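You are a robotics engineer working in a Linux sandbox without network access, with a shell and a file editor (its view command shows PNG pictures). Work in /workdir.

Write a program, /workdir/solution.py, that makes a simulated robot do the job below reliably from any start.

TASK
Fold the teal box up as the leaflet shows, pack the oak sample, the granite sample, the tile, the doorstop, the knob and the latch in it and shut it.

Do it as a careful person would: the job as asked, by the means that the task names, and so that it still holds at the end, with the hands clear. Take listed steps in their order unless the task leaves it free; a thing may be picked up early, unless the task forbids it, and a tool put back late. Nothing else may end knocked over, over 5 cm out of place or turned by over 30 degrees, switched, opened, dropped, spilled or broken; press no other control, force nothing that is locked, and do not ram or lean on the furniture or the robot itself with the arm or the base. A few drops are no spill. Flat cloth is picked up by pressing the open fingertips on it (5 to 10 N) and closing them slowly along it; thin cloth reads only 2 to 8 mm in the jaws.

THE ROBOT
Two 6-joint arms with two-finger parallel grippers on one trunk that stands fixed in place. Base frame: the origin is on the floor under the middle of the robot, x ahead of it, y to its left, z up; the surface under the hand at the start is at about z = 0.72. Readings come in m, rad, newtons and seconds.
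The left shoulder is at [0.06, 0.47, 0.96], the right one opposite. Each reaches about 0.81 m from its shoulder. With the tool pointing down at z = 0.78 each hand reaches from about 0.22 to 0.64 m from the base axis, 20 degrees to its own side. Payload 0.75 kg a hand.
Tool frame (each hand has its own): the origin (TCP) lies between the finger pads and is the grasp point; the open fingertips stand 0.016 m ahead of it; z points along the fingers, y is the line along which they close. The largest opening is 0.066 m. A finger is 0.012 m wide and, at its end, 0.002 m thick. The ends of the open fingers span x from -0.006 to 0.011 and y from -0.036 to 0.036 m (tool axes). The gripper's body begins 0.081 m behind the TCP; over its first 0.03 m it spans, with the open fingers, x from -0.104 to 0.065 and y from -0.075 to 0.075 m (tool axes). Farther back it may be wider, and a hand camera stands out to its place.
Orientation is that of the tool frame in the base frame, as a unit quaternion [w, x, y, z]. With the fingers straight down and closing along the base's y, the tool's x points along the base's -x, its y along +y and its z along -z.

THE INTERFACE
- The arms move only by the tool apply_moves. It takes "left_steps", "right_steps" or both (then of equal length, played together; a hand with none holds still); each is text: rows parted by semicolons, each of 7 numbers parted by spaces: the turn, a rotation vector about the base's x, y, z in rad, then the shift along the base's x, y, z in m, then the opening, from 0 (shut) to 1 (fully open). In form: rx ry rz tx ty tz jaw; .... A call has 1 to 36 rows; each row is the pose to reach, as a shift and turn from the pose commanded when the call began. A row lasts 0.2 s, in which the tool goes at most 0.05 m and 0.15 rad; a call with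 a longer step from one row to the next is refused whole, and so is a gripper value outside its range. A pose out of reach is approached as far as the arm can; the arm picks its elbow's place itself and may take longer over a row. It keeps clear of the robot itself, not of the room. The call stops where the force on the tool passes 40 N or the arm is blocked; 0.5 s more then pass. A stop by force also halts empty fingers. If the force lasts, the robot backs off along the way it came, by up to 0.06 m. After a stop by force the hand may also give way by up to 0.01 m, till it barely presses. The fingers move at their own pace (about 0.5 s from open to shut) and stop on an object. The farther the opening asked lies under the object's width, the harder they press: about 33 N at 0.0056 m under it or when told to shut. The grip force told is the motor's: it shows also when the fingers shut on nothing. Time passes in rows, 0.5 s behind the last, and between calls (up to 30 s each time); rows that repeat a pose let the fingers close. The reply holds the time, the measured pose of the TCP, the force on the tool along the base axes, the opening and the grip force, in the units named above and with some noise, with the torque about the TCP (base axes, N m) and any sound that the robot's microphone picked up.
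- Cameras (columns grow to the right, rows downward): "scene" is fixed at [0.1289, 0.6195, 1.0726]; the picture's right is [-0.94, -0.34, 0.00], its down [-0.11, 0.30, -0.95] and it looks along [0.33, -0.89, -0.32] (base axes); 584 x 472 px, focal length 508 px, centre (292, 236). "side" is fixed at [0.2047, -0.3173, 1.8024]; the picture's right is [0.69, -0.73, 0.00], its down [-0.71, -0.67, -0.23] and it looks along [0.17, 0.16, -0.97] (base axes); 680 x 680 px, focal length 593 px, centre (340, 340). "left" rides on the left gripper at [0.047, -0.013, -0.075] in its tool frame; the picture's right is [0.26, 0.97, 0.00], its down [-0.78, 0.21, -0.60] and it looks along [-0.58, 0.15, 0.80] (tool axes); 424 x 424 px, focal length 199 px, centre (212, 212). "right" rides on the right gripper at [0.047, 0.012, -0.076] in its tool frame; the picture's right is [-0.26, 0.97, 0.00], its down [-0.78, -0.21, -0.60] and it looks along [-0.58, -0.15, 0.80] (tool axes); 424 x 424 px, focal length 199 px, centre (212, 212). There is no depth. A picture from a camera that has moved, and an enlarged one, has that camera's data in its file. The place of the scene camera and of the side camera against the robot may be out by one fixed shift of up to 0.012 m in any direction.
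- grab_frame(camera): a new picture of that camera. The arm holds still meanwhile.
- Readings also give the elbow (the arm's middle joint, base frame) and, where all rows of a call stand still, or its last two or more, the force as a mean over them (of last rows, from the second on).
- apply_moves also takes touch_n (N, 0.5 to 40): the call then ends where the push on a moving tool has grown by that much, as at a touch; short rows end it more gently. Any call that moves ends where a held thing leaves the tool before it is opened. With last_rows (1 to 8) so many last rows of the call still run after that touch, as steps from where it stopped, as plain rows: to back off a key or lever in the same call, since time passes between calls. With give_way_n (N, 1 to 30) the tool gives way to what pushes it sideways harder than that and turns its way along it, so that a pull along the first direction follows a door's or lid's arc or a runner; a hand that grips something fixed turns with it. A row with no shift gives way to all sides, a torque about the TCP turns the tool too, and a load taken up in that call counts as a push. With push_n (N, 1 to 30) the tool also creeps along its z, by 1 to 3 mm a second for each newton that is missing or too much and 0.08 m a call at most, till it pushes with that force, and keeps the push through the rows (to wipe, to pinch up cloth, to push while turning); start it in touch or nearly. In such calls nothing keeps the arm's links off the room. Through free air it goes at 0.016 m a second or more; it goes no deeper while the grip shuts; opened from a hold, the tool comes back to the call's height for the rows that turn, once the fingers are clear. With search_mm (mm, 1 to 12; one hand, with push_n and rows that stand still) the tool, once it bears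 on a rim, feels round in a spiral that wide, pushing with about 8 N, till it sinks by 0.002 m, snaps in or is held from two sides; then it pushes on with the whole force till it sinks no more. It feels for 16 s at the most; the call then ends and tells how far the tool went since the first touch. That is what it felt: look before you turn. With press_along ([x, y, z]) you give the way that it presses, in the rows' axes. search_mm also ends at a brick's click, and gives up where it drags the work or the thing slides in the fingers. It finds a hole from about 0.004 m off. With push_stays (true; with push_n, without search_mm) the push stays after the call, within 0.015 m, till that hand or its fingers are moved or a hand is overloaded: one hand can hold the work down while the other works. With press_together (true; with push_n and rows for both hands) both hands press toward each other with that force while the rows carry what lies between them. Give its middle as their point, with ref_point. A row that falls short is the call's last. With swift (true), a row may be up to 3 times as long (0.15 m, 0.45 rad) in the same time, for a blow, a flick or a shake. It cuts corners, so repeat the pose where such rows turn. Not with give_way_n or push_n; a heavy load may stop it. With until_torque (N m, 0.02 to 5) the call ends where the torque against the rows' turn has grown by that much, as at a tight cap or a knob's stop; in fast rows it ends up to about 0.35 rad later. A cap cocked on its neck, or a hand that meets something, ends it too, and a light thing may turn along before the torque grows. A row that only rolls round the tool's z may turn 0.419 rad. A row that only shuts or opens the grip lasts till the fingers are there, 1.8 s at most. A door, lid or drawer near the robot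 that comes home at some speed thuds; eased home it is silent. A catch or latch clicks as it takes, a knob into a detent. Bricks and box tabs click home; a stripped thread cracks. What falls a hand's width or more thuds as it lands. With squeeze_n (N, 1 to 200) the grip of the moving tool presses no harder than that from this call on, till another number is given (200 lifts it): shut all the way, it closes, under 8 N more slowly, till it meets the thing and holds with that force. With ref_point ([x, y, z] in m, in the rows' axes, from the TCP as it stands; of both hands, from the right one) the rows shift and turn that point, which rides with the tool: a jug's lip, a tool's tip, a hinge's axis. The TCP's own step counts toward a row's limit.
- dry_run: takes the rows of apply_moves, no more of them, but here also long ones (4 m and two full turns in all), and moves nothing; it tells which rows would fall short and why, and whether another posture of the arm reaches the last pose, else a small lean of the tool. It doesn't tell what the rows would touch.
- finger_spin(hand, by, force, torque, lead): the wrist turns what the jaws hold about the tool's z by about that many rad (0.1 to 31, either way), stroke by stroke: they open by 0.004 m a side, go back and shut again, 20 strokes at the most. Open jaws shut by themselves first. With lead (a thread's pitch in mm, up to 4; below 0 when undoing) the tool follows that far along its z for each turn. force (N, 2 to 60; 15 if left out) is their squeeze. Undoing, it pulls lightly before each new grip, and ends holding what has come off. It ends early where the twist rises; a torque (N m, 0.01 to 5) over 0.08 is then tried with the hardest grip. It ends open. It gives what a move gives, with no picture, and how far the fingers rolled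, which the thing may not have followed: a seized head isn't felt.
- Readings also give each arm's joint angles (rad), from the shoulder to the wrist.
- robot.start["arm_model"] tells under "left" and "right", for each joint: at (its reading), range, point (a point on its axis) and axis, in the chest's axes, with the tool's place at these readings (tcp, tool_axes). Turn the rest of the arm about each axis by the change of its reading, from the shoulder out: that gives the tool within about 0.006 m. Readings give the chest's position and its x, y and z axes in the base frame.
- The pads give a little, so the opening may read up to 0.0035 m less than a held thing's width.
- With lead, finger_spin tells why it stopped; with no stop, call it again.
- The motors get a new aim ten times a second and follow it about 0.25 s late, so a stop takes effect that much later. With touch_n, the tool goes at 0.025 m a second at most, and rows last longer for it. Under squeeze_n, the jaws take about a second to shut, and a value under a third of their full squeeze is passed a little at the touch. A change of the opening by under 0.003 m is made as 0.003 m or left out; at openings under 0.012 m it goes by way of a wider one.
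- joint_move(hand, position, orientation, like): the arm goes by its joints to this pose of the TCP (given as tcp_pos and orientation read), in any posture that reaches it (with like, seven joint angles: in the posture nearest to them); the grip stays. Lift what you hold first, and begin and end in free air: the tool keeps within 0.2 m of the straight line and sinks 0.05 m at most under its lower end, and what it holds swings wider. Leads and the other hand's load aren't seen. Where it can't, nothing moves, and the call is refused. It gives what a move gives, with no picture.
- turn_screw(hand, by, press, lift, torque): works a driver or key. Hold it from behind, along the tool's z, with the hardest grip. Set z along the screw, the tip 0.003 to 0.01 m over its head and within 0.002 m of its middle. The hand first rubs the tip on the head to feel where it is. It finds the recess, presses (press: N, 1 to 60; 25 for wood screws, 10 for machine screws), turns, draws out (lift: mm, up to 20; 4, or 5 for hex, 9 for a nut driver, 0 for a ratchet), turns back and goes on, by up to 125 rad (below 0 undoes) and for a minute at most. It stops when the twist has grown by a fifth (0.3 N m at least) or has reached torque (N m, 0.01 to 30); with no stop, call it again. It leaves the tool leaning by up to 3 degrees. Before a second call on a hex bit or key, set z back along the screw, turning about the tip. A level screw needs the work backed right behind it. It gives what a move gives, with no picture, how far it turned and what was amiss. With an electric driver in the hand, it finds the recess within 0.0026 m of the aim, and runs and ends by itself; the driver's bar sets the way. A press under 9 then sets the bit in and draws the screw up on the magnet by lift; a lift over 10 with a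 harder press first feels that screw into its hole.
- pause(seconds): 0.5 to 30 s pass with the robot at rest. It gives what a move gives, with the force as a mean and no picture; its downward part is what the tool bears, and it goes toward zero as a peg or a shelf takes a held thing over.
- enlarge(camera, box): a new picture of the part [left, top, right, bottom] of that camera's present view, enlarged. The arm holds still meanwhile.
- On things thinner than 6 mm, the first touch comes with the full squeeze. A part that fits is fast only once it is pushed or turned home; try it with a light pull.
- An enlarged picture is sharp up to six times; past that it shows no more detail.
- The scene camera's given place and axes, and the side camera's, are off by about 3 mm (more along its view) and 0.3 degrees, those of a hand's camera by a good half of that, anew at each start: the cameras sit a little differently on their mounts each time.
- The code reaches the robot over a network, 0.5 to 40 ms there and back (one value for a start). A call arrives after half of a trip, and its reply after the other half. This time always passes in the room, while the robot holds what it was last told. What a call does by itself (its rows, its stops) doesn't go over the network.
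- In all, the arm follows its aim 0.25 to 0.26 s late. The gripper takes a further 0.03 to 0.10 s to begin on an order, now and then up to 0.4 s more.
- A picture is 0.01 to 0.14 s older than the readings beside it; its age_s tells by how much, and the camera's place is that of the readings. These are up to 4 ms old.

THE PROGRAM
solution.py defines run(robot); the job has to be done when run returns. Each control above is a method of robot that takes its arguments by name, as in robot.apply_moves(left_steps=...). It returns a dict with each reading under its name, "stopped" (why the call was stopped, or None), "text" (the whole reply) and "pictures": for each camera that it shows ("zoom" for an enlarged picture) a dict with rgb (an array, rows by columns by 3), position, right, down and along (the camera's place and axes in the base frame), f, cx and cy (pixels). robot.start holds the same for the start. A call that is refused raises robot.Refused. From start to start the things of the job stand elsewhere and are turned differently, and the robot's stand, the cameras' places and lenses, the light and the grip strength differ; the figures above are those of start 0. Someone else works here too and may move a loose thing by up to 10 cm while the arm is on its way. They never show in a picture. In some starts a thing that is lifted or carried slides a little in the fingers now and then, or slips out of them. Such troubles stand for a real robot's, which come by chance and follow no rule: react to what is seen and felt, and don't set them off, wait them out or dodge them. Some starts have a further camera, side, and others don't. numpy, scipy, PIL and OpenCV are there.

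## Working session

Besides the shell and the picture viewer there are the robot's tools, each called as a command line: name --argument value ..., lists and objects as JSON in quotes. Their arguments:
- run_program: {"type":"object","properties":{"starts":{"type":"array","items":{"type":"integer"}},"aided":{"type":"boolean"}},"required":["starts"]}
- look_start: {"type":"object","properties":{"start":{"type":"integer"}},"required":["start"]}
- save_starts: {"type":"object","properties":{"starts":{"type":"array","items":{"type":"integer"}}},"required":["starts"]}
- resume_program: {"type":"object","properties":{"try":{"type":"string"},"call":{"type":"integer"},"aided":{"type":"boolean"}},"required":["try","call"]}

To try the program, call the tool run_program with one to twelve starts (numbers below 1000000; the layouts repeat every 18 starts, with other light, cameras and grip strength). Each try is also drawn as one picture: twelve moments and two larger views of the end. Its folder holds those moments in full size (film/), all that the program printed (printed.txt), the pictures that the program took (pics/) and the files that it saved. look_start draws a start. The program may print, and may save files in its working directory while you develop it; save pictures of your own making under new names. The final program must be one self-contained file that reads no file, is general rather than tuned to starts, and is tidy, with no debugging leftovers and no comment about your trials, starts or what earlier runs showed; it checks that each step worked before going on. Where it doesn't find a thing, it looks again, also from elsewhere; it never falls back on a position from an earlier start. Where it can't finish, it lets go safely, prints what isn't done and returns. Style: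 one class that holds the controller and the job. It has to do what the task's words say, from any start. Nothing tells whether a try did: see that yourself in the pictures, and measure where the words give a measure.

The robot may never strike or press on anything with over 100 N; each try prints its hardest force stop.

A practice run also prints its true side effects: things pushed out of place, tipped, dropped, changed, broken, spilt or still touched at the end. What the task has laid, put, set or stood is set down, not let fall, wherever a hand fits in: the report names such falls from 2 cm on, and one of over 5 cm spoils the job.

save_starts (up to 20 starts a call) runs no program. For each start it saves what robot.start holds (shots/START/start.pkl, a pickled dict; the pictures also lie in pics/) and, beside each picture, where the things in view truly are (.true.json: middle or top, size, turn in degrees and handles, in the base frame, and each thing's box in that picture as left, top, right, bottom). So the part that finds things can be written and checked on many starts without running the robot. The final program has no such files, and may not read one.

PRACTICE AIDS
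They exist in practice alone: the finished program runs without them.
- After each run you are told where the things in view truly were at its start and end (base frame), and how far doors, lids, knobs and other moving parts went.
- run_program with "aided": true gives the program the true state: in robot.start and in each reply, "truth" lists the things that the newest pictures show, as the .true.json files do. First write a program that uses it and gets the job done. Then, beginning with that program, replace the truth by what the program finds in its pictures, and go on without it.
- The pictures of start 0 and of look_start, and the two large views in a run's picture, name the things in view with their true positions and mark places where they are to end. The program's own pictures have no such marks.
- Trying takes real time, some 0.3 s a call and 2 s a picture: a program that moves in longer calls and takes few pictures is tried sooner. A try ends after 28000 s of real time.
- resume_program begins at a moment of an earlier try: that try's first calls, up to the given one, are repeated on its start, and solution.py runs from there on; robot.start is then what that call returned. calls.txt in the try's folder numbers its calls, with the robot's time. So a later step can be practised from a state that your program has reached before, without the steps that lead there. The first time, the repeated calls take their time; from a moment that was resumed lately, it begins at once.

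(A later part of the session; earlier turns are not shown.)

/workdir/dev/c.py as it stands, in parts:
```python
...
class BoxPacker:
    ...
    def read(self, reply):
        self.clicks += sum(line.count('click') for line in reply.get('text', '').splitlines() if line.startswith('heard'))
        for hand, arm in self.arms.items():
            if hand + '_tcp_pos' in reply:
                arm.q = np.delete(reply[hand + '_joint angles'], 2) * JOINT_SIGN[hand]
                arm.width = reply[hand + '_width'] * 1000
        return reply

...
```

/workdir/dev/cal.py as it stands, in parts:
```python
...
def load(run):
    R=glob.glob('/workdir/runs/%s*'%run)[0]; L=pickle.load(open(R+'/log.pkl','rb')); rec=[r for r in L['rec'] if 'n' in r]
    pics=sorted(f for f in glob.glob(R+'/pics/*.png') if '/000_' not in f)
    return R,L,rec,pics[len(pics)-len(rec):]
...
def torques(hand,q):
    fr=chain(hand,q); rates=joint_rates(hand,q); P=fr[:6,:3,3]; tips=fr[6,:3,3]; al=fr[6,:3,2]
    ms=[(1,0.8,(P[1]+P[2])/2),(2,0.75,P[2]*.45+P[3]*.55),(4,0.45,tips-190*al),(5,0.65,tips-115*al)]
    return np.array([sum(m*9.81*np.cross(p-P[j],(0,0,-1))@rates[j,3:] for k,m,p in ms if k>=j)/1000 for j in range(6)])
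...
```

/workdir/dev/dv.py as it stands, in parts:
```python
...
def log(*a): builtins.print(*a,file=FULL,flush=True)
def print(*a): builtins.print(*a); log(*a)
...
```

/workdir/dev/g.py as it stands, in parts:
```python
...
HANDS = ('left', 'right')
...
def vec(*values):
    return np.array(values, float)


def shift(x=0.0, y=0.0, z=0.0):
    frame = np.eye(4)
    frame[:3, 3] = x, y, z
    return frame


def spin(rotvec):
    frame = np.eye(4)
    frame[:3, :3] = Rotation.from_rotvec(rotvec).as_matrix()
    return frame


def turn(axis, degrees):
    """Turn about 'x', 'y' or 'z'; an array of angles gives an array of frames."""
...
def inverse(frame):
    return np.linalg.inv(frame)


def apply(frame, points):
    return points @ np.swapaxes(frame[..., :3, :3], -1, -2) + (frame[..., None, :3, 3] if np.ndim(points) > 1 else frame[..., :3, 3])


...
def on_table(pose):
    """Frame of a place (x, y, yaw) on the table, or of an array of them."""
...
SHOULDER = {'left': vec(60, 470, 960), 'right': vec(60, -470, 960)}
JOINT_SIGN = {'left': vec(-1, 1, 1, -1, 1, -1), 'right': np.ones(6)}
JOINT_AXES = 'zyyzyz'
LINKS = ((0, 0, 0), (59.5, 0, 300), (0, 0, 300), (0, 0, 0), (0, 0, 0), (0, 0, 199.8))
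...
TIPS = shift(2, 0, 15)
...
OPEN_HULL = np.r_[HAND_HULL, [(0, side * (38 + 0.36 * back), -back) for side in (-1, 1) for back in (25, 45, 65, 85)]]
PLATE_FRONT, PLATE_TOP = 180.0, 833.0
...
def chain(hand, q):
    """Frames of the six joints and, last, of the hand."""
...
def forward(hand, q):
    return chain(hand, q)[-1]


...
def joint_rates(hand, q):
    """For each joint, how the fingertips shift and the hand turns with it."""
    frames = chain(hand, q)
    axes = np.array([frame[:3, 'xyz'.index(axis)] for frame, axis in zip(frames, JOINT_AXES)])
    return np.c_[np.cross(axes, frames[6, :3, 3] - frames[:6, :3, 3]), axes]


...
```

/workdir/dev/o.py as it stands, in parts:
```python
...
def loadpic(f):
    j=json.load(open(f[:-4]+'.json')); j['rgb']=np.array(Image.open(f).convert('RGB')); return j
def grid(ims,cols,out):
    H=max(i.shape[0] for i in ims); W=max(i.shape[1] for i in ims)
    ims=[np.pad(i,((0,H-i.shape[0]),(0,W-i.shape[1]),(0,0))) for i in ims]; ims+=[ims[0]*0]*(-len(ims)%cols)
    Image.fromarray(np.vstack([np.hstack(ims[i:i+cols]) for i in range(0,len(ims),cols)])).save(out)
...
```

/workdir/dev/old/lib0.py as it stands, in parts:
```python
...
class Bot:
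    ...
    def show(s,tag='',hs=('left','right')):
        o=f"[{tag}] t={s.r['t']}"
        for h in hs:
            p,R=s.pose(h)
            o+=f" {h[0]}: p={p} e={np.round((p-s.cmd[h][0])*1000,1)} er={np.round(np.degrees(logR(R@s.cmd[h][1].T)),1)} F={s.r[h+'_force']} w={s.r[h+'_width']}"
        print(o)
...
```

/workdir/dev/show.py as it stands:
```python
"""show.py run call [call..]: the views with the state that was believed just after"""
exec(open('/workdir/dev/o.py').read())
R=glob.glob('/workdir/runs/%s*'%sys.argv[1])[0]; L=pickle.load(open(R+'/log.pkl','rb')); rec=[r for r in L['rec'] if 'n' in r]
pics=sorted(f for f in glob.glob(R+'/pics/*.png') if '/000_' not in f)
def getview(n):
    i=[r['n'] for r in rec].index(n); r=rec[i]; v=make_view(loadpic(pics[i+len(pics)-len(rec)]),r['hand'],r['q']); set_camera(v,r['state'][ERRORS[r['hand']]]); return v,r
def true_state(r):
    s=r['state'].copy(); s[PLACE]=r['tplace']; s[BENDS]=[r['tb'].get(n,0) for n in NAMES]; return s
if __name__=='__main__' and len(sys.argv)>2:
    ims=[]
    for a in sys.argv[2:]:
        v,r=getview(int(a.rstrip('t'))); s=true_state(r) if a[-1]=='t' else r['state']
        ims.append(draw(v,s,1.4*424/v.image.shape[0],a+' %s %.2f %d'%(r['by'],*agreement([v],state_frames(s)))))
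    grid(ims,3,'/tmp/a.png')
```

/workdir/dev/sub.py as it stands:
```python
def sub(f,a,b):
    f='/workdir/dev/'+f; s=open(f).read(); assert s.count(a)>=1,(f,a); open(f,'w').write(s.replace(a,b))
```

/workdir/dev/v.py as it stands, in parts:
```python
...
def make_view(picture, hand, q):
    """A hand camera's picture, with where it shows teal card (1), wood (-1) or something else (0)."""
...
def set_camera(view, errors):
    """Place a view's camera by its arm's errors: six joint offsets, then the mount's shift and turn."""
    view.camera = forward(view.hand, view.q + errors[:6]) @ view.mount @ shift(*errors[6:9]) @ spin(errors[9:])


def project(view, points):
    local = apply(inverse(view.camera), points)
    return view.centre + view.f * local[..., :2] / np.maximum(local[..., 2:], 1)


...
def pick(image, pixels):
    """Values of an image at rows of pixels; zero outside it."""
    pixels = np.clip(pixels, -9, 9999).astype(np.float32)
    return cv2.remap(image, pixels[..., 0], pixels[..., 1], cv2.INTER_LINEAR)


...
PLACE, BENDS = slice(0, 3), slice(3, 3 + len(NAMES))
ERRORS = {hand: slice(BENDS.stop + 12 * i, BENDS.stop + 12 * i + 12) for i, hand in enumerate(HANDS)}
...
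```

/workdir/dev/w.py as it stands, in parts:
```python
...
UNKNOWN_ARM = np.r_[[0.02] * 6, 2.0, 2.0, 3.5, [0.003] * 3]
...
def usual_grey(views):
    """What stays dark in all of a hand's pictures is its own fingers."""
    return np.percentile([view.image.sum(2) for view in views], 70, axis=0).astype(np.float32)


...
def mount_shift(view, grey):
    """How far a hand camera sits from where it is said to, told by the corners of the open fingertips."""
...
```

```bash
cd /workdir/dev; cat > cal2.py <<'EOF'
exec(open('/workdir/dev/cal.py').read().split("if __name__")[0])
from scipy.optimize import least_squares
D=pickle.load(open('/tmp/cams.pkl','rb')); runs=list(D)
V=[(i,d) for i,r in enumerate(runs) for d in D[r]]
for i,d in V:
    C=np.linalg.inv(d['H']+np.diag([1/400]*3+[1/.05**2]*3))*4
    cam=d['camera']; R=cam[:3,:3]; p=cam[:3,3]; arm=p-vec(400,-200,720)
    G=np.array([np.r_[R.T@vec(1,0,0),0,0,0]*.4,np.r_[R.T@vec(0,1,0),0,0,0]*.4,np.r_[R.T@np.cross((0,0,1),arm),R.T@vec(0,0,1)]*np.radians(.3)])
    C+=G.T@G+np.diag([.3**2]*3+[.001**2]*3); d['W']=np.linalg.cholesky(np.linalg.inv(C)).T; d['tau']=torques(d['hand'],d['q'])
def fk(hand,q,geo):
    fr=shift(*(SHOULDER[hand]+geo[:3]*(1,1 if hand=='left' else -1,1)))@spin(geo[7:10]*((1,1,1) if hand=='left' else(-1,1,-1)))
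    L=np.array(LINKS,float); L[1,0]+=geo[3]; L[1,2]+=geo[4]; L[2,2]+=geo[5]; L[5,2]+=geo[6]
    for ax,a,l in zip(JOINT_AXES,np.degrees(q),L): fr=fr@turn(ax,a)@shift(*l)
    return fr@TIPS
def run(sag,back,geo,per=False):
    nA=24*len(runs); sp=np.r_[np.tile(UNKNOWN_ARM*np.r_[[1]*6,2,2,2,1,1,1],2*len(runs)),np.full(6*(len(runs)*2 if per else 1),.01*sag+1e-9),np.full(6,.01*back+1e-9),np.r_[[5]*7,[.01]*3]*geo+1e-9]
    def raw(x):
        x=x*sp; out=[]
        for i,d in V:
            k=2*i+(d['hand']=='right'); e=x[12*k:12*k+12]; c=x[nA+6*k*per:][:6]; b=x[-16:-10]
            cam=fk(d['hand'],d['q']+e[:6]+c*d['tau']+b*np.tanh(d['tau']/.05),x[-10:])@d['mount']@shift(*e[6:9])@spin(e[9:])
            M=inverse(d['camera'])@cam; out.append(np.r_[M[:3,3],(M[2,1]-M[1,2])/2,(M[0,2]-M[2,0])/2,(M[1,0]-M[0,1])/2])
        return out
    def res(x):
        r=[d['W']@o for (i,d),o in zip(V,raw(x))]; return np.r_[np.concatenate([a/(1+a@a/25)**.25 for a in r]),x]
    x=np.zeros(len(sp))
    for it in range(4):
        r=res(x); J=np.array([(res(x+1e-3*e)-r)/1e-3 if s>1e-8 else np.r_[np.zeros(len(r)-len(x)),e] for e,s in zip(np.eye(len(x)),sp)]).T; x-=np.linalg.lstsq(J,r)[0]
    r=res(x); X=x*sp; print(dict(sag=sag,back=back,geo=geo,per=per),'cost %.0f / %d'%(r@r,len(V)*6)); print(' sag',(X[nA:-16]*1e3).reshape(-1,6),'back',X[-16:-10]*1e3,'geo',X[-10:-3],X[-3:]*1e3)
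    return X,raw(x)
if __name__=='__main__':
  for a in((0,0,0),(1,0,0),(1,1,0),(1,1,1),(0,0,1)):
    X,r=run(*a)
    if a in((0,0,0),(1,1,0)):
        for k in range(2*len(runs)): print('   ',runs[k//2],HANDS[k%2],X[12*k:12*k+6]*1e3,X[12*k+6:12*k+9],'| online',[d for i,d in V if i==k//2 and d['hand']==HANDS[k%2]][0]['e'][:9]*np.r_[[1e3]*6,1,1,1])
EOF
time python3 cal2.py
```

```text
{'sag': 0, 'back': 0, 'geo': 0, 'per': False} cost 14835 / 1344
 sag [[0. 0. 0. 0. 0. 0.]] back [0. 0. 0. 0. 0. 0.] geo [0. 0. 0. 0. 0. 0. 0.] [0. 0. 0.]
    056_start6 left [ -2.9  -5.6   8.2  13.6 -10.    1.1] [ 1.  -2.  -4.9] | online [ -6.  -10.8  17.3  12.9  -9.8 -14.2   1.7   2.4  -6.4]
    056_start6 right [ 11.4  -2.6  -0.1 -28.4   1.9  -0.1] [-0.6  0.4  5.4] | online [ 20.4   6.8  -8.2 -26.4   4.8  -1.2  -0.6   1.2   3.5]
    056_start3 left [  9.2  -7.9   9.  -20.4  -1.9  -9.6] [ 0.7 -0.8  3.1] | online [ 10.1 -18.1  26.6 -47.9  -8.3 -21.5   1.3  -0.1   1.7]
    056_start3 right [-19.6  -3.7  -0.8  16.8  37.  -51. ] [ 1.  -2.6  2.4] | online [ -9.1  -6.1   8.4  16.1  40.8 -43.6  -0.1  -2.4  -0.5]
    056_start12 left [  7.1  -5.6  12.  -11.7   0.4  13.2] [ 0.1 -1.4  1.7] | online [ 45.1  -9.4  14.1 -77.8  -3.   53.7  -1.1   0.5  -1.2]
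    056_start12 right [  7.7 -16.7  36.4  21.3 -79.6  42.9] [ 1.2  1.8 -0.5] | online [  7.8  -6.8   9.5  23.3 -83.1  33.1  -0.5  -0.1   5.1]
{'sag': 1, 'back': 0, 'geo': 0, 'per': False} cost 15166 / 1344
 sag [[ 0.  -0.   0.4 -7.9 -8.4  1.5]] back [0. 0. 0. 0. 0. 0.] geo [ 0.  0. -0. -0. -0.  0.  0.] [ 0. -0.  0.]
{'sag': 1, 'back': 1, 'geo': 0, 'per': False} cost 15205 / 1344
 sag [[ 0.  -0.1  0.5 -5.  -4.6  0.5]] back [ 0.  -4.1  2.8 -1.2 -1.3 10.1] geo [-0. -0.  0.  0.  0.  0.  0.] [0. 0. 0.]
    056_start6 left [ -4.1   2.8  -0.5  17.  -10.8   1. ] [ 1.1 -1.3 -5.2] | online [ -6.  -10.8  17.3  12.9  -9.8 -14.2   1.7   2.4  -6.4]
    056_start6 right [ 10.8   3.9  -4.1 -27.6   0.1  -1.2] [-0.7  1.   4.6] | online [ 20.4   6.8  -8.2 -26.4   4.8  -1.2  -0.6   1.2   3.5]
    056_start3 left [  8.1  -1.2   2.2 -13.1  -2.3  -6.6] [ 1.6 -0.4  2.9] | online [ 10.1 -18.1  26.6 -47.9  -8.3 -21.5   1.3  -0.1   1.7]
    056_start3 right [-19.6   4.1  -5.9  17.7  35.8 -51.3] [ 0.7 -1.8  1.5] | online [ -9.1  -6.1   8.4  16.1  40.8 -43.6  -0.1  -2.4  -0.5]
    056_start12 left [ 7.5  0.6  7.3 -9.8 -1.6 14.5] [ 0.4 -1.4  1.6] | online [ 45.1  -9.4  14.1 -77.8  -3.   53.7  -1.1   0.5  -1.2]
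    056_start12 right [  6.7  -9.4  31.5  22.7 -81.5  41.6] [ 1.3  2.2 -1.2] | online [  7.8  -6.8   9.5  23.3 -83.1  33.1  -0.5  -0.1   5.1]
{'sag': 1, 'back': 1, 'geo': 1, 'per': False} cost 15320 / 1344
 sag [[ 0.  -0.5  0.2  5.1  2.1  0.3]] back [ 0.   2.2  2.9 -1.6 -1.8  5.5] geo [-0.5  0.3  1.9  0.9  0.4 -0.7  1.6] [-1.7 -4.7  2.7]
{'sag': 0, 'back': 0, 'geo': 1, 'per': False} cost 15231 / 1344
 sag [[ 0.  0.  0. -0. -0. -0.]] back [-0. -0.  0.  0.  0.  0.] geo [ 0.2 -0.   2.1 -0.4  0.2 -0.3  1.6] [-2.6 -4.   2.4]
real	0m38.816s
user	0m41.080s
sys	0m0.068s
```

```bash
cd /workdir/dev; cat > cal3.py <<'EOF'
exec(open('/workdir/dev/cal2.py').read().split("if __name__")[0])
X,r=run(0,0,0)
for (i,d),o in zip(V,r):
    if i==2 or (i==1 and d['by']=='calibrate'):
        a=d['W']@o; R=d['camera'][:3,:3]
        print(i,d['n'],d['hand'][0],d['by'][:4],d['count'],'rms %.1f'%d['rms'],'chi %.0f'%(a@a),R@o[:3],R@o[3:]*1e3,'q',d['q'])
EOF
python3 cal3.py | cut -c1-150 | sed 's/  */ /g' | head -70
```

```text
Traceback (most recent call last):
  File "/workdir/dev/cal3.py", line 1, in <module>
    exec(open('/workdir/dev/cal2.py').read().split("if __name__")[0])
    ~~~~^^^^^^^^^^^^^^^^^^^^^^^^^^^^^^^^^^^^^^^^^^^^^^^^^^^^^^^^^^^^^
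  File "<string>", line 1
    exec(open('/workdir/dev/cal.py').read().split("
                                                  ^
SyntaxError: unterminated string literal (detected at line 1)
```

```bash
cd /workdir/dev; sed -i '1s/.*/exec(open("\/workdir\/dev\/cal2.py").read().rsplit("if __name__",1)[0])/' cal3.py; python3 cal3.py | cut -c1-150 | sed 's/  */ /g' | head -60
```

```text
{'sag': 0, 'back': 0, 'geo': 0, 'per': False} cost 14835 / 1344
 sag [[0. 0. 0. 0. 0. 0.]] back [0. 0. 0. 0. 0. 0.] geo [0. 0. 0. 0. 0. 0. 0.] [0. 0. 0.]
1 7 r cali 199 rms 0.3 chi 6 [-1.8 -3.5 -0.5] [ 4.4 -2.4 -0.8] q [0.7 0. 1.5 0. 1.6 2.3]
1 9 r cali 212 rms 0.2 chi 31 [-2.8 -1.6 -2. ] [ 6.5 -10.1 -1.1] q [0.5 0.7 1. 0.6 1.6 0.6]
1 11 r cali 102 rms 0.2 chi 11 [-1.8 2.4 -0.7] [ 2.6 -1.4 0.1] q [ 1.3 0.4 1.6 -0.7 1. 0.1]
1 13 r cali 91 rms 0.4 chi 23 [-5.1 -6. -1.4] [ 8.9 -1.7 -4.6] q [ 0.6 0.4 1.5 -0.5 1.5 -2.4]
1 16 r cali 146 rms 0.3 chi 62 [-2.8 -3.4 0.8] [-2.1 -8.8 -4. ] q [ 0.3 -0.6 2.6 0.2 0.7 1.8]
1 18 r cali 85 rms 0.4 chi 14 [0.2 0.6 0.6] [-2.5 -7.6 -3.7] q [ 0.6 0.3 2.2 -1.5 -0.4 2. ]
1 21 l cali 310 rms 0.3 chi 121 [-2.4 -0.7 -1.7] [ 16.4 -19.5 -11.8] q [-0.6 -0.1 1.7 -0.2 1.3 1. ]
1 23 l cali 213 rms 0.2 chi 360 [-5.3 -0.9 -4.1] [ 17.9 -18.1 -8.7] q [-0.5 0.8 0.8 -0.6 1.8 -0.7]
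1 25 l cali 103 rms 0.2 chi 67 [-4.2 -4.7 1.7] [ 0.2 -19.2 -21.7] q [-1.3 0.4 1.5 -2.6 -1.1 0.1]
1 28 l cali 314 rms 0.5 chi 638 [-4.4 -0.8 -2.3] [ 24.6 -12.6 -17.4] q [ 0. 0.5 1.6 2.4 -1.5 0. ]
1 30 l cali 340 rms 0.7 chi 881 [-4.4 -0.7 -3.2] [ 32.3 -7.9 -19.5] q [ 0.4 -0.2 2.6 2.1 -1.2 -0.7]
1 32 l cali 187 rms 0.3 chi 442 [-6.6 -1.9 -2.9] [ 17.2 -16.3 -25.8] q [-0.5 0.4 1.9 -0.8 0.7 0.1]
1 34 l cali 160 rms 0.3 chi 143 [-4.3 -0.2 -1.2] [14.6 -9.5 -4.4] q [-0.4 0.8 0.6 -0.5 2. 2.5]
2 7 r cali 251 rms 0.3 chi 27 [ 7.7 2.3 -0.7] [-10.3 16.3 2.4] q [ 0.8 0. 1.5 -0.1 1.6 2.3]
2 9 r cali 140 rms 0.3 chi 25 [4.9 5.3 3.1] [-16.1 12.3 5.9] q [0.6 0.7 0.9 0.3 1.6 0.7]
2 11 r cali 80 rms 0.4 chi 111 [ 2.1 -4.3 1.4] [-10. -7.1 5. ] q [ 1.3 0.5 1.4 -0.5 1.3 -0.2]
2 13 r cali 140 rms 0.3 chi 37 [4.8 3.9 2.1] [-7.4 6.3 8.3] q [ 0.5 0.4 1.5 -0.4 1.5 -2.5]
2 16 r cali 208 rms 0.3 chi 112 [ 4.9 0.1 -1.8] [-2.7 20.7 4.1] q [ 0.5 -0.6 2.6 -0.3 0.7 2.3]
2 18 r cali 119 rms 0.2 chi 37 [2.7 1.2 3.2] [-8.5 24.4 7.1] q [ 0.5 0.4 1.9 0.9 0.8 -0.1]
2 21 l cali 343 rms 0.3 chi 2205 [-3.2 -1.1 -7.4] [53.9 3.9 -3.6] q [-0.4 -0.3 2. -0.6 1. 1.3]
2 23 l cali 251 rms 0.3 chi 3339 [ -6.4 -4. -11.9] [61.3 -6.9 -9.8] q [-0.5 0.5 1.4 -0.7 1.2 -0.4]
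2 25 l cali 90 rms 0.4 chi 145 [-6.8 -7.6 -4. ] [ 8.2 -44.4 -16.2] q [-1.2 0.2 1.8 -2.5 -0.6 -0.2]
2 27 l cali 352 rms 0.7 chi 4384 [ -9.6 -9.5 -10.4] [ 51.4 42.1 -38.8] q [ 0.1 0.4 1.8 -1. 1.3 -2.7]
2 30 l cali 343 rms 0.6 chi 3376 [-10.9 -5.2 -6.1] [ 29.1 50.9 -43.5] q [ 0.4 -0.2 2.6 -1. 1.2 2.5]
2 32 l cali 230 rms 0.4 chi 3066 [-10. -5.9 -8.8] [ 36.4 19. -46.1] q [-0.4 0.5 2. -1.4 0.9 0.7]
2 34 l cali 79 rms 0.3 chi 67 [-7. -6.9 -4.7] [ 14.4 -44.2 -16.2] q [-1.1 0.4 1.7 -2.8 -0.6 0.1]
2 37 l cali 298 rms 0.4 chi 3779 [ -6.6 -5.2 -10.5] [68.3 8.9 -9.6] q [-0.3 0.4 1.4 2.3 -1.4 -0.2]
2 48 r glan 159 rms 0.2 chi 136 [4.4 2.5 3.7] [-19. 14.1 3.5] q [ 0.9 0.6 1.6 -0.1 1. 1. ]
2 62 r surv 242 rms 0.3 chi 90 [4.2 3.9 1.4] [-12.6 20.2 13.4] q [ 0.4 0. 1.5 -0.1 1.6 0.5]
2 63 l clos 350 rms 0.2 chi 3957 [ -9.9 -7.3 -11.2] [ 48.5 15.1 -24.7] q [-0.5 -0.2 2.2 -1.2 0.8 -1.4]
2 66 r glan 45 rms 0.3 chi 11 [ 2.1 -2.1 4.9] [-17.4 6.4 12.8] q [ 0.9 0.6 1.7 -0. 1. -0.6]
2 78 r surv 237 rms 0.3 chi 59 [3.7 4.5 1.1] [-9.1 19.5 8.8] q [ 0.3 -0. 1.6 -0. 1.6 0.2]
2 79 l clos 336 rms 0.3 chi 3948 [ -8.7 -6.8 -10.9] [ 48.9 13.3 -29.1] q [-0.5 -0.2 2.2 -1.2 0.8 -1.4]
2 82 r glan 84 rms 0.3 chi 13 [ 0.9 -6.7 4.6] [-9. 9.1 11.5] q [ 0.8 0.1 2.6 -1.3 0.4 0.4]
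2 93 r surv 262 rms 0.3 chi 46 [6. 5.4 1.4] [-8.7 24.7 -0.7] q [ 0.3 -0. 1.6 -0. 1.6 0.2]
2 94 l clos 293 rms 0.4 chi 3895 [ -5.8 -6.1 -10.5] [ 49.7 11.8 -36.3] q [-0.5 -0.2 2.2 -1.2 0.8 -1.4]
2 111 r surv 264 rms 0.3 chi 44 [6.4 5.2 1.3] [-10.2 23. 4.3] q [ 0.3 0. 1.6 -0.1 1.6 0.3]
2 112 l clos 325 rms 0.4 chi 3899 [ -7.1 -7.3 -11.4] [ 49. 12.5 -31.3] q [-0.5 -0.2 2.2 -1.2 0.8 -1.4]
2 115 r glan 49 rms 0.2 chi 98 [5.2 5.5 4.3] [-10.2 6.9 7.5] q [ 0.5 1. 0.8 -0. 1.4 -1.2]
2 128 r surv 253 rms 0.3 chi 60 [5.8 4.4 0.6] [-8.4 24.2 6.1] q [ 0.3 -0.2 1.8 -0. 1.6 0.4]
2 129 l clos 286 rms 0.4 chi 4708 [ -9.1 -7.6 -11.1] [ 53.5 16.4 -33.3] q [-0.4 -0.1 2.2 -1.2 1. -1.3]
2 132 r glan 47 rms 0.3 chi 98 [9.7 6.4 5.9] [-11. 11.3 8.5] q [ 0.2 1.1 0.8 0.1 1.8 -1.3]
2 145 r surv 219 rms 0.3 chi 16 [ 6.7 1.8 -1.5] [-2.2 12.3 15.9] q [ 0.3 -0.2 1.8 -0.1 1.6 -2.8]
2 146 l clos 272 rms 0.4 chi 4844 [-13.4 -7.7 -10.8] [ 53.8 18.4 -24.4] q [-0.4 -0.1 2.2 -1.2 1. -1.3]
2 149 r glan 50 rms 0.8 chi 20 [ 1.8 -3.8 3.9] [-13.3 11.1 14.8] q [ 0.6 0.1 2.5 -0.2 0.6 -0.8]
2 161 r surv 261 rms 0.3 chi 51 [5.4 4. 1. ] [-13.6 21.2 5.7] q [ 0.5 -0. 1.6 -0.1 1.6 0.3]
2 162 l clos 326 rms 0.3 chi 4700 [ -9.1 -6.8 -11.6] [ 52.5 16.6 -34.2] q [-0.4 -0.1 2.2 -1.2 1. -1.3]
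2 183 r glan 68 rms 0.4 chi 19 [4. 4.9 3. ] [-2.2 26.8 3.1] q [ 0.2 0. 2.5 -0.1 0.6 1.7]
2 198 r surv 280 rms 0.5 chi 53 [5. 4.3 1.2] [-14.8 20.4 -0.7] q [ 0.5 -0. 1.6 -0.1 1.6 0.3]
2 199 l clos 355 rms 0.4 chi 4203 [ -5.9 -6.7 -11. ] [ 52.7 11.9 -35.6] q [-0.4 -0.2 2.2 -1.1 0.9 -1.4]
2 208 r glan 211 rms 0.6 chi 353 [9.6 3.5 3.1] [-11.3 17.8 -7.4] q [0.7 1.1 0.5 0.1 1.7 2.1]
2 221 r glan 71 rms 0.6 chi 53 [7.2 6.5 3.9] [-7.6 10.3 16.9] q [ 0.2 0.7 1.3 -0. 1.3 -1.5]
2 236 r surv 308 rms 0.6 chi 67 [5.7 3.6 0.6] [-15.7 20.1 9.7] q [ 0.5 -0. 1.6 -0.1 1.6 0.3]
2 237 l clos 384 rms 0.5 chi 4219 [ -9.8 -7.5 -10.9] [ 52.2 14.1 -25.5] q [-0.4 -0.2 2.2 -1.1 0.9 -1.4]
2 240 r glan 147 rms 0.7 chi 63 [ 2.9 -2.3 5. ] [-16.6 17.5 8.2] q [ 0.9 0.4 2. -0.1 0.8 0.9]
2 252 r surv 254 rms 0.6 chi 58 [3.4 3.9 1.2] [-12.7 18.1 1.2] q [ 0.5 -0. 1.6 -0.1 1.6 0.3]
2 253 l clos 380 rms 0.5 chi 4140 [ -4.9 -7.7 -10.8] [ 52.5 13.7 -35.7] q [-0.4 -0.2 2.2 -1.1 0.9 -1.4]
2 256 r glan 100 rms 0.8 chi 36 [ 2.8 -6.6 3.6] [-9.2 8. 5.4] q [ 0.8 0.2 2.3 -0.2 0.7 -0.7]
```

```bash
cd /workdir/dev; python3 - <<'EOF'
from sub import sub
sub('cal2.py',"return np.r_[np.concatenate([a/(1+a@a/25)**.25 for a in r]),x]","return np.r_[np.concatenate([a*w for a,w in zip(r,wt)]),x]")
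sub('cal2.py',"    for it in range(4):\n","    wt=np.ones(len(V))\n    for it in range(6):\n        if it>1: wt=np.array([(1+np.sum((d['W']@o)**2)/15)**-.5 for (i,d),o in zip(V,raw(x))])\n")
sub('cal2.py',"'cost %.0f / %d'%(r@r,len(V)*6)","'cost %.0f median chi %.1f'%(sum(15*np.log(1+np.sum((d['W']@o)**2)/15) for (i,d),o in zip(V,raw(x))),np.median([np.sum((d['W']@o)**2) for (i,d),o in zip(V,raw(x))]))")
EOF
time python3 cal2.py | sed 's/  */ /g'
```

```text
{'sag': 0, 'back': 0, 'geo': 0, 'per': False} cost 1914 median chi 6.5
 sag [[0. 0. 0. 0. 0. 0.]] back [0. 0. 0. 0. 0. 0.] geo [0. 0. 0. 0. 0. 0. 0.] [0. 0. 0.]
 056_start6 left [-2.7 -5.6 8.2 13.8 -9.6 1.2] [ 1. -2. -4.9] | online [ -6. -10.8 17.3 12.9 -9.8 -14.2 1.7 2.4 -6.4]
 056_start6 right [ 11.3 -2.5 -0.1 -28.2 2. -0.1] [-0.6 0.4 5.3] | online [ 20.4 6.8 -8.2 -26.4 4.8 -1.2 -0.6 1.2 3.5]
 056_start3 left [ 23.5 -5.5 12.7 -51.6 -3.6 -11.6] [ 1. -1.4 0.4] | online [ 10.1 -18.1 26.6 -47.9 -8.3 -21.5 1.3 -0.1 1.7]
 056_start3 right [-19.8 -2.5 -0.9 17. 36.3 -52.1] [ 0.8 -2.2 2. ] | online [ -9.1 -6.1 8.4 16.1 40.8 -43.6 -0.1 -2.4 -0.5]
 056_start12 left [ 26.8 -5.2 8.8 -78.5 -4. 53.5] [-0.9 0.2 -2.2] | online [ 45.1 -9.4 14.1 -77.8 -3. 53.7 -1.1 0.5 -1.2]
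 056_start12 right [ 8.4 -20.4 40.3 21.7 -87.2 47.4] [ 0.8 0.8 -0.1] | online [ 7.8 -6.8 9.5 23.3 -83.1 33.1 -0.5 -0.1 5.1]
{'sag': 1, 'back': 0, 'geo': 0, 'per': False} cost 1843 median chi 6.1
 sag [[ -0. -0. 0.8 -10.1 -8.1 0.8]] back [ 0. -0. 0. 0. 0. 0.] geo [ 0. 0. 0. 0. -0. -0. 0.] [0. 0. 0.]
{'sag': 1, 'back': 1, 'geo': 0, 'per': False} cost 1842 median chi 6.1
 sag [[ 0. -0. 0.7 -10.6 -7.7 0.3]] back [ 0. -2.9 4.7 0.2 -0.1 5.1] geo [0. 0. 0. 0. 0. 0. 0.] [0. 0. 0.]
 056_start6 left [ -4.7 0.9 -3.3 18.6 -10.6 0.4] [ 1.2 -1.2 -5.1] | online [ -6. -10.8 17.3 12.9 -9.8 -14.2 1.7 2.4 -6.4]
 056_start6 right [ 10.9 1.8 -6.5 -27.8 -0.3 -0.7] [-0.7 1. 4.6] | online [ 20.4 6.8 -8.2 -26.4 4.8 -1.2 -0.6 1.2 3.5]
 056_start3 left [ 21.1 -1.6 4.3 -47.1 -6.4 -12.6] [ 1.4 -0.6 0.4] | online [ 10.1 -18.1 26.6 -47.9 -8.3 -21.5 1.3 -0.1 1.7]
 056_start3 right [-20.2 3.2 -8.8 17.6 35.5 -52.7] [ 0.6 -1.7 1.2] | online [ -9.1 -6.1 8.4 16.1 40.8 -43.6 -0.1 -2.4 -0.5]
 056_start12 left [ 26.5 -0.6 0.1 -73.8 -5.2 53.7] [-0.7 0.4 -2.4] | online [ 45.1 -9.4 14.1 -77.8 -3. 53.7 -1.1 0.5 -1.2]
 056_start12 right [ 7.8 -15.3 32.8 22.3 -88.9 46.7] [ 0.9 1.1 -0.8] | online [ 7.8 -6.8 9.5 23.3 -83.1 33.1 -0.5 -0.1 5.1]
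{'sag': 1, 'back': 1, 'geo': 1, 'per': False} cost 1731 median chi 4.8
 sag [[-0. -0.3 0.2 -0.2 -2. 0.1]] back [ 0. 3.8 4.3 0.1 -0.3 1.5] geo [ 1.1 0.6 1.1 -0.3 0.3 -0.9 0.7] [-2.5 -5.9 2.7]
{'sag': 0, 'back': 0, 'geo': 1, 'per': False} cost 1741 median chi 4.7
 sag [[ 0. 0. -0. -0. -0. 0.]] back [ 0. -0. 0. 0. -0. 0.] geo [ 1.3 0.4 1.2 -1.2 0.4 -0.7 0.8] [-3.2 -5.9 2.8]
real	0m57.946s
user	1m1.154s
sys	0m0.068s
```

```bash
cd /workdir/dev; cat > cal3.py <<'EOF'
exec(open("/workdir/dev/cal2.py").read().rsplit("if __name__",1)[0])
X,r=run(0,0,0)
for i,run_ in enumerate(runs):
    R,L,rec,pics=load(run_)
    for hand in HANDS:
        k=2*i+(hand=='right'); e=X[12*k:12*k+12]; on=rec[-1]['state'][ERRORS[hand]]
        vs=[make_view(loadpic(f),hand,r['q']) for r,f in zip(rec,pics) if r['by']=='calibrate' and r['hand']==hand]
        ms=mount_shift(vs[0],usual_grey(vs)); 
        st=pickle.load(open('/workdir/shots/%s/start.pkl'%run_.split('start')[1],'rb')); q0=np.delete(st[hand+'_joint angles'],2)*JOINT_SIGN[hand]
        print(run_,hand,'mount true',e[6:9],e[9:]*1e3,'corners',ms[0],'%.2f'%ms[1],'online',on[6:9],on[9:]*1e3,'| at start',joint_rates(hand,q0).T@e[:6]*(1,1,1,57,57,57))
        E=[]
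        for a,b in zip(rec,rec[1:]):
            if a['by']=='glance' and a['hand']==hand:
                t=inverse(on_table(a['tplace']))@forward(hand,a['q']+e[:6]); m=inverse(on_table(b['state'][PLACE]))@forward(hand,a['q']+on[:6]); E.append((t-m)[:3,3])
        E=np.array(E); print('     tip err at glances',len(E),'mean',E.mean(0),'sd',E.std(0),'z',E[:,2].round().astype(int))
EOF
python3 cal3.py | sed 's/  */ /g'
```

```text
{'sag': 0, 'back': 0, 'geo': 0, 'per': False} cost 1914 median chi 6.5
 sag [[0. 0. 0. 0. 0. 0.]] back [0. 0. 0. 0. 0. 0.] geo [0. 0. 0. 0. 0. 0. 0.] [0. 0. 0.]
056_start6 left mount true [ 1. -2. -4.9] [-5.2 1.6 1.3] corners [ 1.4 2.1 -5.2] 0.09 online [ 1.7 2.4 -6.4] [-0.6 1.5 0.3] | at start [ 0.6 1.7 -0.1 0.5 -0.7 -0.4]
 tip err at glances 7 mean [-1.5 1.8 -0.1] sd [1.7 2.3 0.1] z [0 0 0 0 0 0 0]
056_start6 right mount true [-0.6 0.4 5.3] [1. 0.1 0.1] corners [-0.8 1.4 3.9] 0.11 online [-0.6 1.2 3.5] [-0.1 1.1 0.4] | at start [ 0.4 -0.9 1.2 -0.9 -1.3 0.7]
 tip err at glances 21 mean [-6.9 -0.8 2.3] sd [19.1 44.2 0.6] z [3 2 1 3 3 3 1 2 1 2 3 2 2 2 3 3 2 3 3 3 2]
056_start3 left mount true [ 1. -1.4 0.4] [-3. 1.6 0.8] corners [1.4 0.4 2.2] 0.18 online [ 1.3 -0.1 1.7] [-2.7 -0.8 -1.1] | at start [-3.1 -3.1 -1.9 -2.8 0.4 2.7]
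 tip err at glances 10 mean [-1.7 -1.1 -2.5] sd [2.5 1.2 0.6] z [-2 -2 -3 -3 -3 -3 -2 -2 -3 -3]
056_start3 right mount true [ 0.8 -2.2 2. ] [-1.1 0.4 -1.2] corners [-0.9 -2.6 0.3] 0.43 online [-0.1 -2.4 -0.5] [-1. 2.7 -0.5] | at start [ 2.3 -9.9 1.7 -1.2 1.7 2. ]
 tip err at glances 18 mean [-9. -3.1 0.4] sd [19.9 43.2 0.5] z [ 0 1 0 1 1 1 0 1 1 1 1 0 0 1 0 -1 -1 0]
056_start12 left mount true [-0.9 0.2 -2.2] [ 2.2 -0.4 1.3] corners [-1.1 1.1 -0.7] 0.10 online [-1.1 0.5 -1.2] [1.5 0.9 2.2] | at start [-4.5 -1.8 -0.1 -2.8 3.6 -1.7]
 tip err at glances 2 mean [-0.5 -1.9 -0.8] sd [1.1 0.9 0. ] z [-1 -1]
056_start12 right mount true [ 0.8 0.8 -0.1] [-2.8 -2.6 -0.5] corners [ 0.1 -0. 6. ] 0.10 online [-0.5 -0.1 5.1] [ 1.3 -0.6 1.4] | at start [ 0.4 10.9 -3.9 3.4 -2.1 -2.5]
 tip err at glances 17 mean [ 1.5 -5.2 -1.1] sd [11.4 26.6 0.9] z [-1 -1 -2 -1 -1 0 -2 -2 -2 -1 -1 -2 -2 1 1 -2 -1]
```

```bash
cd /workdir/dev; ./fl 056_start6 422 490 200 | grep -v survey | cut -c1-140 | head -40; python3 - <<'EOF'
import sys; sys.argv=['x','056_start6']
exec(open('/workdir/dev/show.py').read())
ns=[r['n'] for r in rec if r['by']=='spot']; print(ns)
ims=[]
for n in ns[1:3]:
    v,r=getview(n); ims.append(cv2.resize(np.clip(v.image,0,255).astype('u1'),None,fx=1.3,fy=1.3))
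# floor near the front hinge, rectified, from calibration views
best=None
for r in rec:
    if r['by']=='calibrate' or r['n']<70:
        v,_=getview(r['n']); s=[x for x in rec if x['n']>43][0]['state']; set_camera(v,s[ERRORS[v.hand]])
        P=apply(on_table(s[PLACE]),np.stack([*np.meshgrid(np.arange(-110,110,.4),np.arange(215,-5,-.4)),np.full((550,550),3.)],-1))
        px=project(v,P); c=px[290,140]; sc=np.linalg.norm(px[300,140]-c)
        if (c>20).all() and c[0]<400 and c[1]<230 and r['n']<44 and (best is None or sc>best[0]): best=(sc,pick(v.image,px),r['n'])
print(best[0],best[2]); ims.append(np.clip(best[1]*1.3,0,255).astype('u1')); grid(ims,3,'/tmp/a.png')
EOF
```

```text
== 422 pack 
428 spot doorstop by[-1.4 -0.3 0.0] err[-4.9 6.1 66.0]
429 r move w65.9 e[-1 0 0] F[0 2 2] box[1 1 0 0] 
431 r move w65.9 e[1 0 -1] F[-3 -9 3] box[1 1 0 0] 
432 r jaws 0 w0.0 e[1 0 -0] F[-1 -4 2] box[1 1 0 0] 
pack did not work: the right hand holds 0.0 mm
433 r move w0.0 e[0 -1 1] F[3 10 -4] box[1 1 0 0] 
422 pack  door:r[-5 6] w0.0 (438 err[-5 2 0] rim 81/88 inner 98/91 a[0.98 0.98]) things oak [-3 4 2] tile[-8 3 1] door[-2 4] knob[-2 5] latc
== 445 pack 
450 spot doorstop by[-4.1 -4.4 0.0] err[-6.3 -0.8 65.0]
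453 r move w65.6 e[0 2 2] F[-2 -7 2] box[5 -2 0 0] 
456 r move w65.6 e[1 -2 -2] F[-2 -7 2] box[5 -2 0 0] 
457 r jaws 0 w41.8 e[1 -1 -1] F[-1 -3 1] box[5 -2 0 0] 
458 r move w41.8 e[1 -1 1] F[0 2 -4] box[5 -2 0 0] 
STOP stopped in row 3 (right hand): the held thing left the tool; the commanded pose is now the measured one
pack did not work: stopped in row 3 (right hand): the held thing left the tool; the commanded pose is now the measured one
460 r move w0.0 e[1 3 14] F[1 2 -2] box[5 -2 0 0] 
445 pack  door:r[-6 -1] w41.8 (466 err[-5 4 0] rim 81/88 inner 98/91 a[0.99 0.99]) things oak [-3 4 2] tile[-8 2 1] door[-1 3] knob[-2 5] la
== 473 pack 
477 spot doorstop by[-4.8 -2.8 0.0] err[-5.9 0.7 62.0]
478 r move w65.9 e[-1 -1 0] F[0 1 2] box[6 -3 0 0] 
481 r move w65.9 e[2 -1 -1] F[0 1 2] box[6 -3 0 0] 
482 r jaws 0 w42.1 e[2 -3 -4] F[-2 -9 2] box[6 -3 0 0] 
483 r move w42.1 e[0 -2 2] F[0 1 -4] box[6 -3 0 0] 
485 glance by[1.3 -1.9 0.1] err[-3.8 1.7 0.5] rim 81/88 inner 98/91 be+ 93/90 w+ -3/0
487 r move w41.3 e[0 0 0] F[0 0 -5] box[4 -1 0 0] 
488 r move w41.3 e[1 -1 3] F[-5 -5 11] box[4 -1 0 0] 
489 r jaws 50 w50.2 e[0 -1 -1] F[-1 -2 2] box[4 -1 0 0] 
490 r move w50.2 e[3 0 3] F[1 0 -4] box[4 -1 0 0] 
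473 pack  door:r[-6 1] w42.1 | 
== 490 pack 
[406, 428, 450, 477, 495, 515, 544, 569, 594]
4.529908711944995 11
```

View /tmp/a.png

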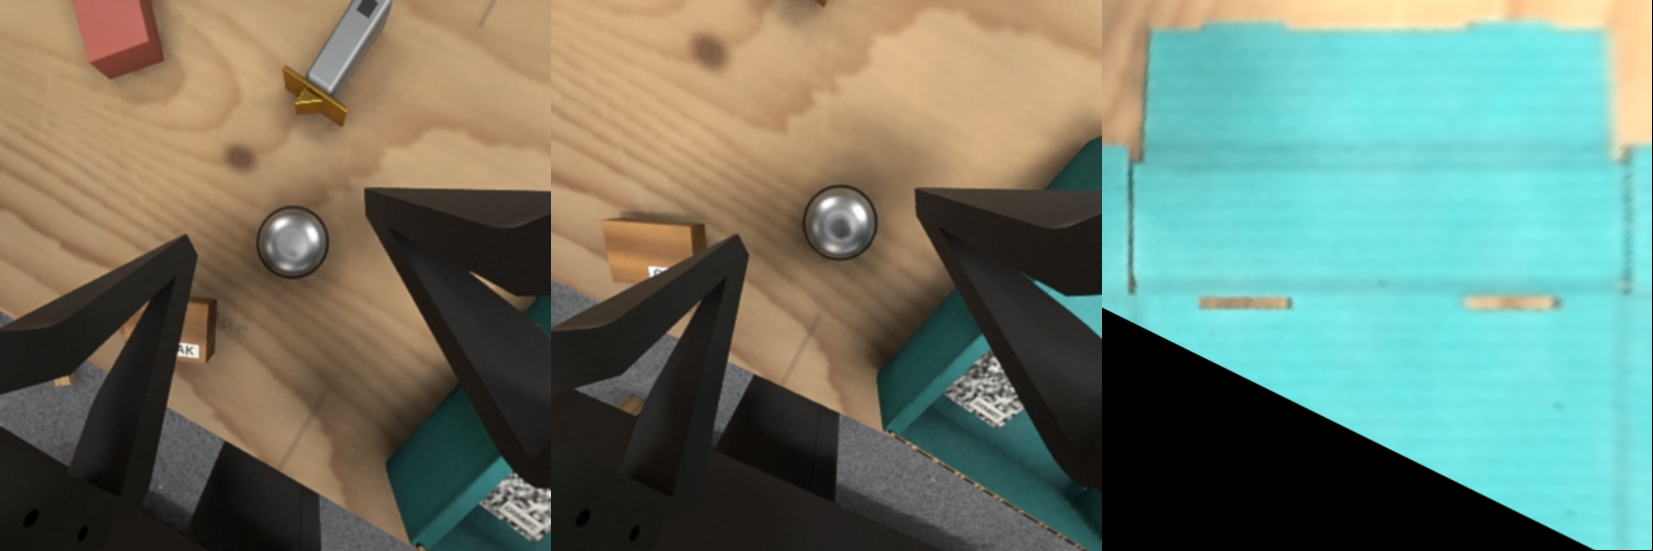

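```bash
cd /workdir/dev
python3 - <<'EOF'
exec(open('/workdir/dev/o.py').read())
for q in ((0.99,0.43,2.13,-0.22,0.59,-0.59),(1.06,0.46,2.06,-0.21,0.64,-0.52)):
    fr=chain('right',vec(*q)); P=apply(fr[-1],OPEN_HULL); m=np.maximum(P[:,0]-PLATE_FRONT,P[:,2]-PLATE_TOP)
    print(fr[[2,4,6],:3,3].ravel(),'z',fr[-1][:3,2]*100,'x',fr[-1][:3,0]*100,'margin',m.min(),OPEN_HULL[m.argmin()],P[m.argmin()],'minx',P[P[:,0].argmin()])
EOF
grep -h "meet the robot" ../runs/*/printed.txt ../runs/*/full.txt 2>/dev/null | cut -c1-260 | head; grep -n "plate\|body" old/*.py | head -20; cat fake.py dry
```

```text
[ 158.3 -320.2 1207.9  248.7 -182.4  957.2  271.2 -198.2  744.2] z [ 10.3  -6.4 -99.3] x [ 18.7 -97.9   8.3] margin -4.288448864028965 [-66.  75. -96.] [ 175.7 -142.   827.3] minx [ 172.6 -140.1  857.1]
[ 151.2 -307.3 1202.4  236.6 -154.9  958.5  259.4 -171.4  745.6] z [ 10.5  -6.8 -99.2] x [ 17.4 -98.1   8.5] margin -4.642228029791113 [-66.  75. -96.] [ 164.5 -113.7  828.4] minx [ 161.3 -111.7  858.1]
{'stopped': None, 'text': "right hand would fall short: row 1 (row 1: the arm would meet the robot's body; short by 0.083 m and 0.471 rad; no clear posture reaches the last pose from here)", 'right hand would fall short': "row 1 (row 1: the arm would meet the 
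{'stopped': None, 'text': "right hand would fall short: row 1 (row 1: the arm would meet the robot's body; short by 0.036 m and 0.0 rad; no clear posture reaches the last pose from here; it does with the tool turned by [0.0, 0.524, 0.0] rad about the base axes
right hand would fall short: row 26, 27, 28, 29, 30, 31, 32 (row 26: the arm would meet the robot's body; short by 0.005 m and 0.0 rad; no clear posture reaches the last pose from here)
   REACH ["right hand out of reach, approached as far as the arm can: row 1 (row 1: the arm would meet the robot's body; short by 0.007 m and 0.017 rad)"] {'left': '0.41 -0.13 2.11 -0.93 1.64 -1.00 want 0.41 -0.12 2.11 -0.93 1.65 -1.00', 'right': '1.08 0.53 1.
   REACH ["right hand out of reach, approached as far as the arm can: row 11 (row 11: the arm would meet the robot's body; short by 0.006 m and 0.0 rad)"] {'left': '-0.44 -0.20 2.20 -1.13 0.90 -1.39 want -0.45 -0.18 2.19 -1.13 0.89 -1.39', 'right': '0.99 0.43 
old/c.py:184:        """Least margin of paths (..., n, 4, 4) to the joints' limits, the robot's plate and the leaflet."""
old/c.py:189:        plate = np.maximum(points[..., 0] - PLATE_FRONT, points[..., 2] - PLATE_TOP)
old/c.py:190:        around = np.minimum.reduce([plate + 10, self.clearance(points), points[..., 2] - TABLE + 5])
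"""kinematic stand-in with perfect sight: checks the planning on all layouts"""
import traceback,sys,pickle,numpy as np,time,json,glob
exec(compile(''.join(open('/workdir/dev/'+f).read() for f in 'g.py v.py w.py i.py c.py l.py j.py p.py s.py'.split()),'all','exec'))
np.set_printoptions(precision=0,suppress=True,linewidth=200)
LAY=pickle.load(open('/workdir/dev/layouts.pkl','rb'))
def nearest(postures, like):
    postures = like + (postures - like + np.pi) % (2 * np.pi) - np.pi
    far = np.abs(postures - like).sum(-1, keepdims=True)
    return np.where(far[0] <= far[1], postures[0], postures[1])
class Fake:
    Refused=ZeroDivisionError
    def __init__(s,st):
        s.start=pickle.load(open(f'/workdir/shots/{st}/start.pkl','rb')); s.r=dict(s.start); s.n=0; s.rows=0; s.limit=set()
        s.T={h:forward(h,np.delete(s.r[h+'_joint angles'],2)*JOINT_SIGN[h])@inverse(TIPS) for h in HANDS}; s.r['stopped']=None; s.r['text']=''
    def set(s,h,T):
        q=nearest(backward(h,T@TIPS),np.delete(s.r[h+'_joint angles'],2)*JOINT_SIGN[h]); s.r[h+'_joint angles']=np.insert(q*JOINT_SIGN[h],2,0); s.T[h]=T
        for j in np.flatnonzero((q<JOINT_LOW)|(q>JOINT_HIGH)): s.limit.add(h[0]+str(j+1)+':'+[x.name for x in traceback.extract_stack() if x.filename=='all'][-3])
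    def apply_moves(s,**k):
        s.n+=1
        for h in HANDS:
            if h+'_steps' in k:
                T0=s.T[h]
                for row in k[h+'_steps'].split(';'):
                    s.rows+=1; v=np.array(row.split(),float); T=spin(v[:3])@T0; T[:3,3]=T0[:3,3]+v[3:6]*1e3; s.set(h,T); s.r[h+'_width']=max(v[6]*.0659,.058)
        return dict(s.r)
    def joint_move(s,hand,position,orientation,like):
        T=np.eye(4); T[:3,:3]=Rotation.from_quat(np.roll(orientation,-1)).as_matrix(); T[:3,3]=np.array(position)*1e3; s.r[hand+'_joint angles']=like; s.set(hand,T); return dict(s.r)
    def pause(s,**k): return dict(s.r)
class Dry(BoxPacker):
    def get_ready(s):
        L=LAY[s.st%18]; s.place=L['place'].copy(); s.things={n:p.copy() for n,p in L['things'].items()}; s.leaflet=on_table(L['leaflet']); s.table=L['table']; s.clicks=2; s.log=[]
        for h in HANDS: s.park(h)
    def survey(s,expected=None):
        s.bends.update(expected or {}); s.watch('left'); s.overlook('right',apply(s.box,vec(0,-50,0)))
    def glance(s,*a,**k): pass
    def settle(s,h): pass
    def grip(s,*a,**k): pass
    def lead(s,h,q): return 0
    def spot(s,h,n): return s.things[n]
    def look_for_things(s): pass
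    def approach(s,hand,path,width,frame=None,rolls=ROLLS):
        r=s.room(hand,(s.box if frame is None else frame)@np.array(path),rolls)
        if frame is None: s.least=min(s.least,r)
        super().approach(hand,path,width,frame,rolls)
    def move_thing(s,p):
        s.log.append('%s:%s%s%s l%d/%d k%d'%(p.name[:3],p.hand[0],'' if s.in_tray(p.goal) else ' FETCH',' LONG'*(p.width==60),np.degrees(np.arccos(-p.take[2,2])).round(),np.degrees(np.arccos(-p.put[2,2])).round(),p.skew*(not KINDS[p.name].round))); super().move_thing(p)
    def perform(s,a,args,b):
        s.least=99; p=s.place.copy(); s.robot.limit=set()
        try: a(*args)
        except Slip as e: print(s.st,s.log,'FAIL',a.__name__,args,e,'room',round(s.least),s.place); raise SystemExit
        s.survey(b)
        if a.__name__!='pack' or np.any(p!=s.place): s.log.append(a.__name__[:4]+a.__name__.split('_')[-1][:1].upper()*('_' in a.__name__)+(''.join(x[0]+x[-1] for x in args[:1]))+('[%d,%d,%d]'%tuple(s.place*(.1,.1,1)) if np.any(p!=s.place) else '')+('!%d'%s.least if s.least<8 else '')+(str(s.robot.limit) if s.robot.limit else ''))
for st in map(int,sys.argv[1:]):
    t=time.time(); f=Fake(st); d=Dry(f); d.st=st; d.least=99
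    try: d.work(); print(st,' '.join(d.log),'| calls',f.n,'rows',f.rows,'%.0fs'%(time.time()-t))
    except SystemExit: pass
#!/bin/bash
cd /workdir/dev; export OMP_NUM_THREADS=1 OPENBLAS_NUM_THREADS=1; (python3 fake.py 0 1 2 3 4 5 6 7 8 > /tmp/f1 2>&1 &  python3 fake.py 9 10 11 12 13 14 15 16 17 >/tmp/f2 2>&1; wait); cat /tmp/f1 /tmp/f2 | grep -v "^The box" | tr -d "'" > /tmp/dry.txt
python3 - <<'PY'
import re
for l in open('/tmp/dry.txt'):
    w=l.split()
    print(w[0],'slides',len(re.findall(r'\[\d+,',l)),' '.join(x for x in re.findall(r'\S*[!{]\S*|\S+ (?:FETCH|LONG)\S*|FAIL.*|calls.*|.*Error.*',l))[:260])
PY
```

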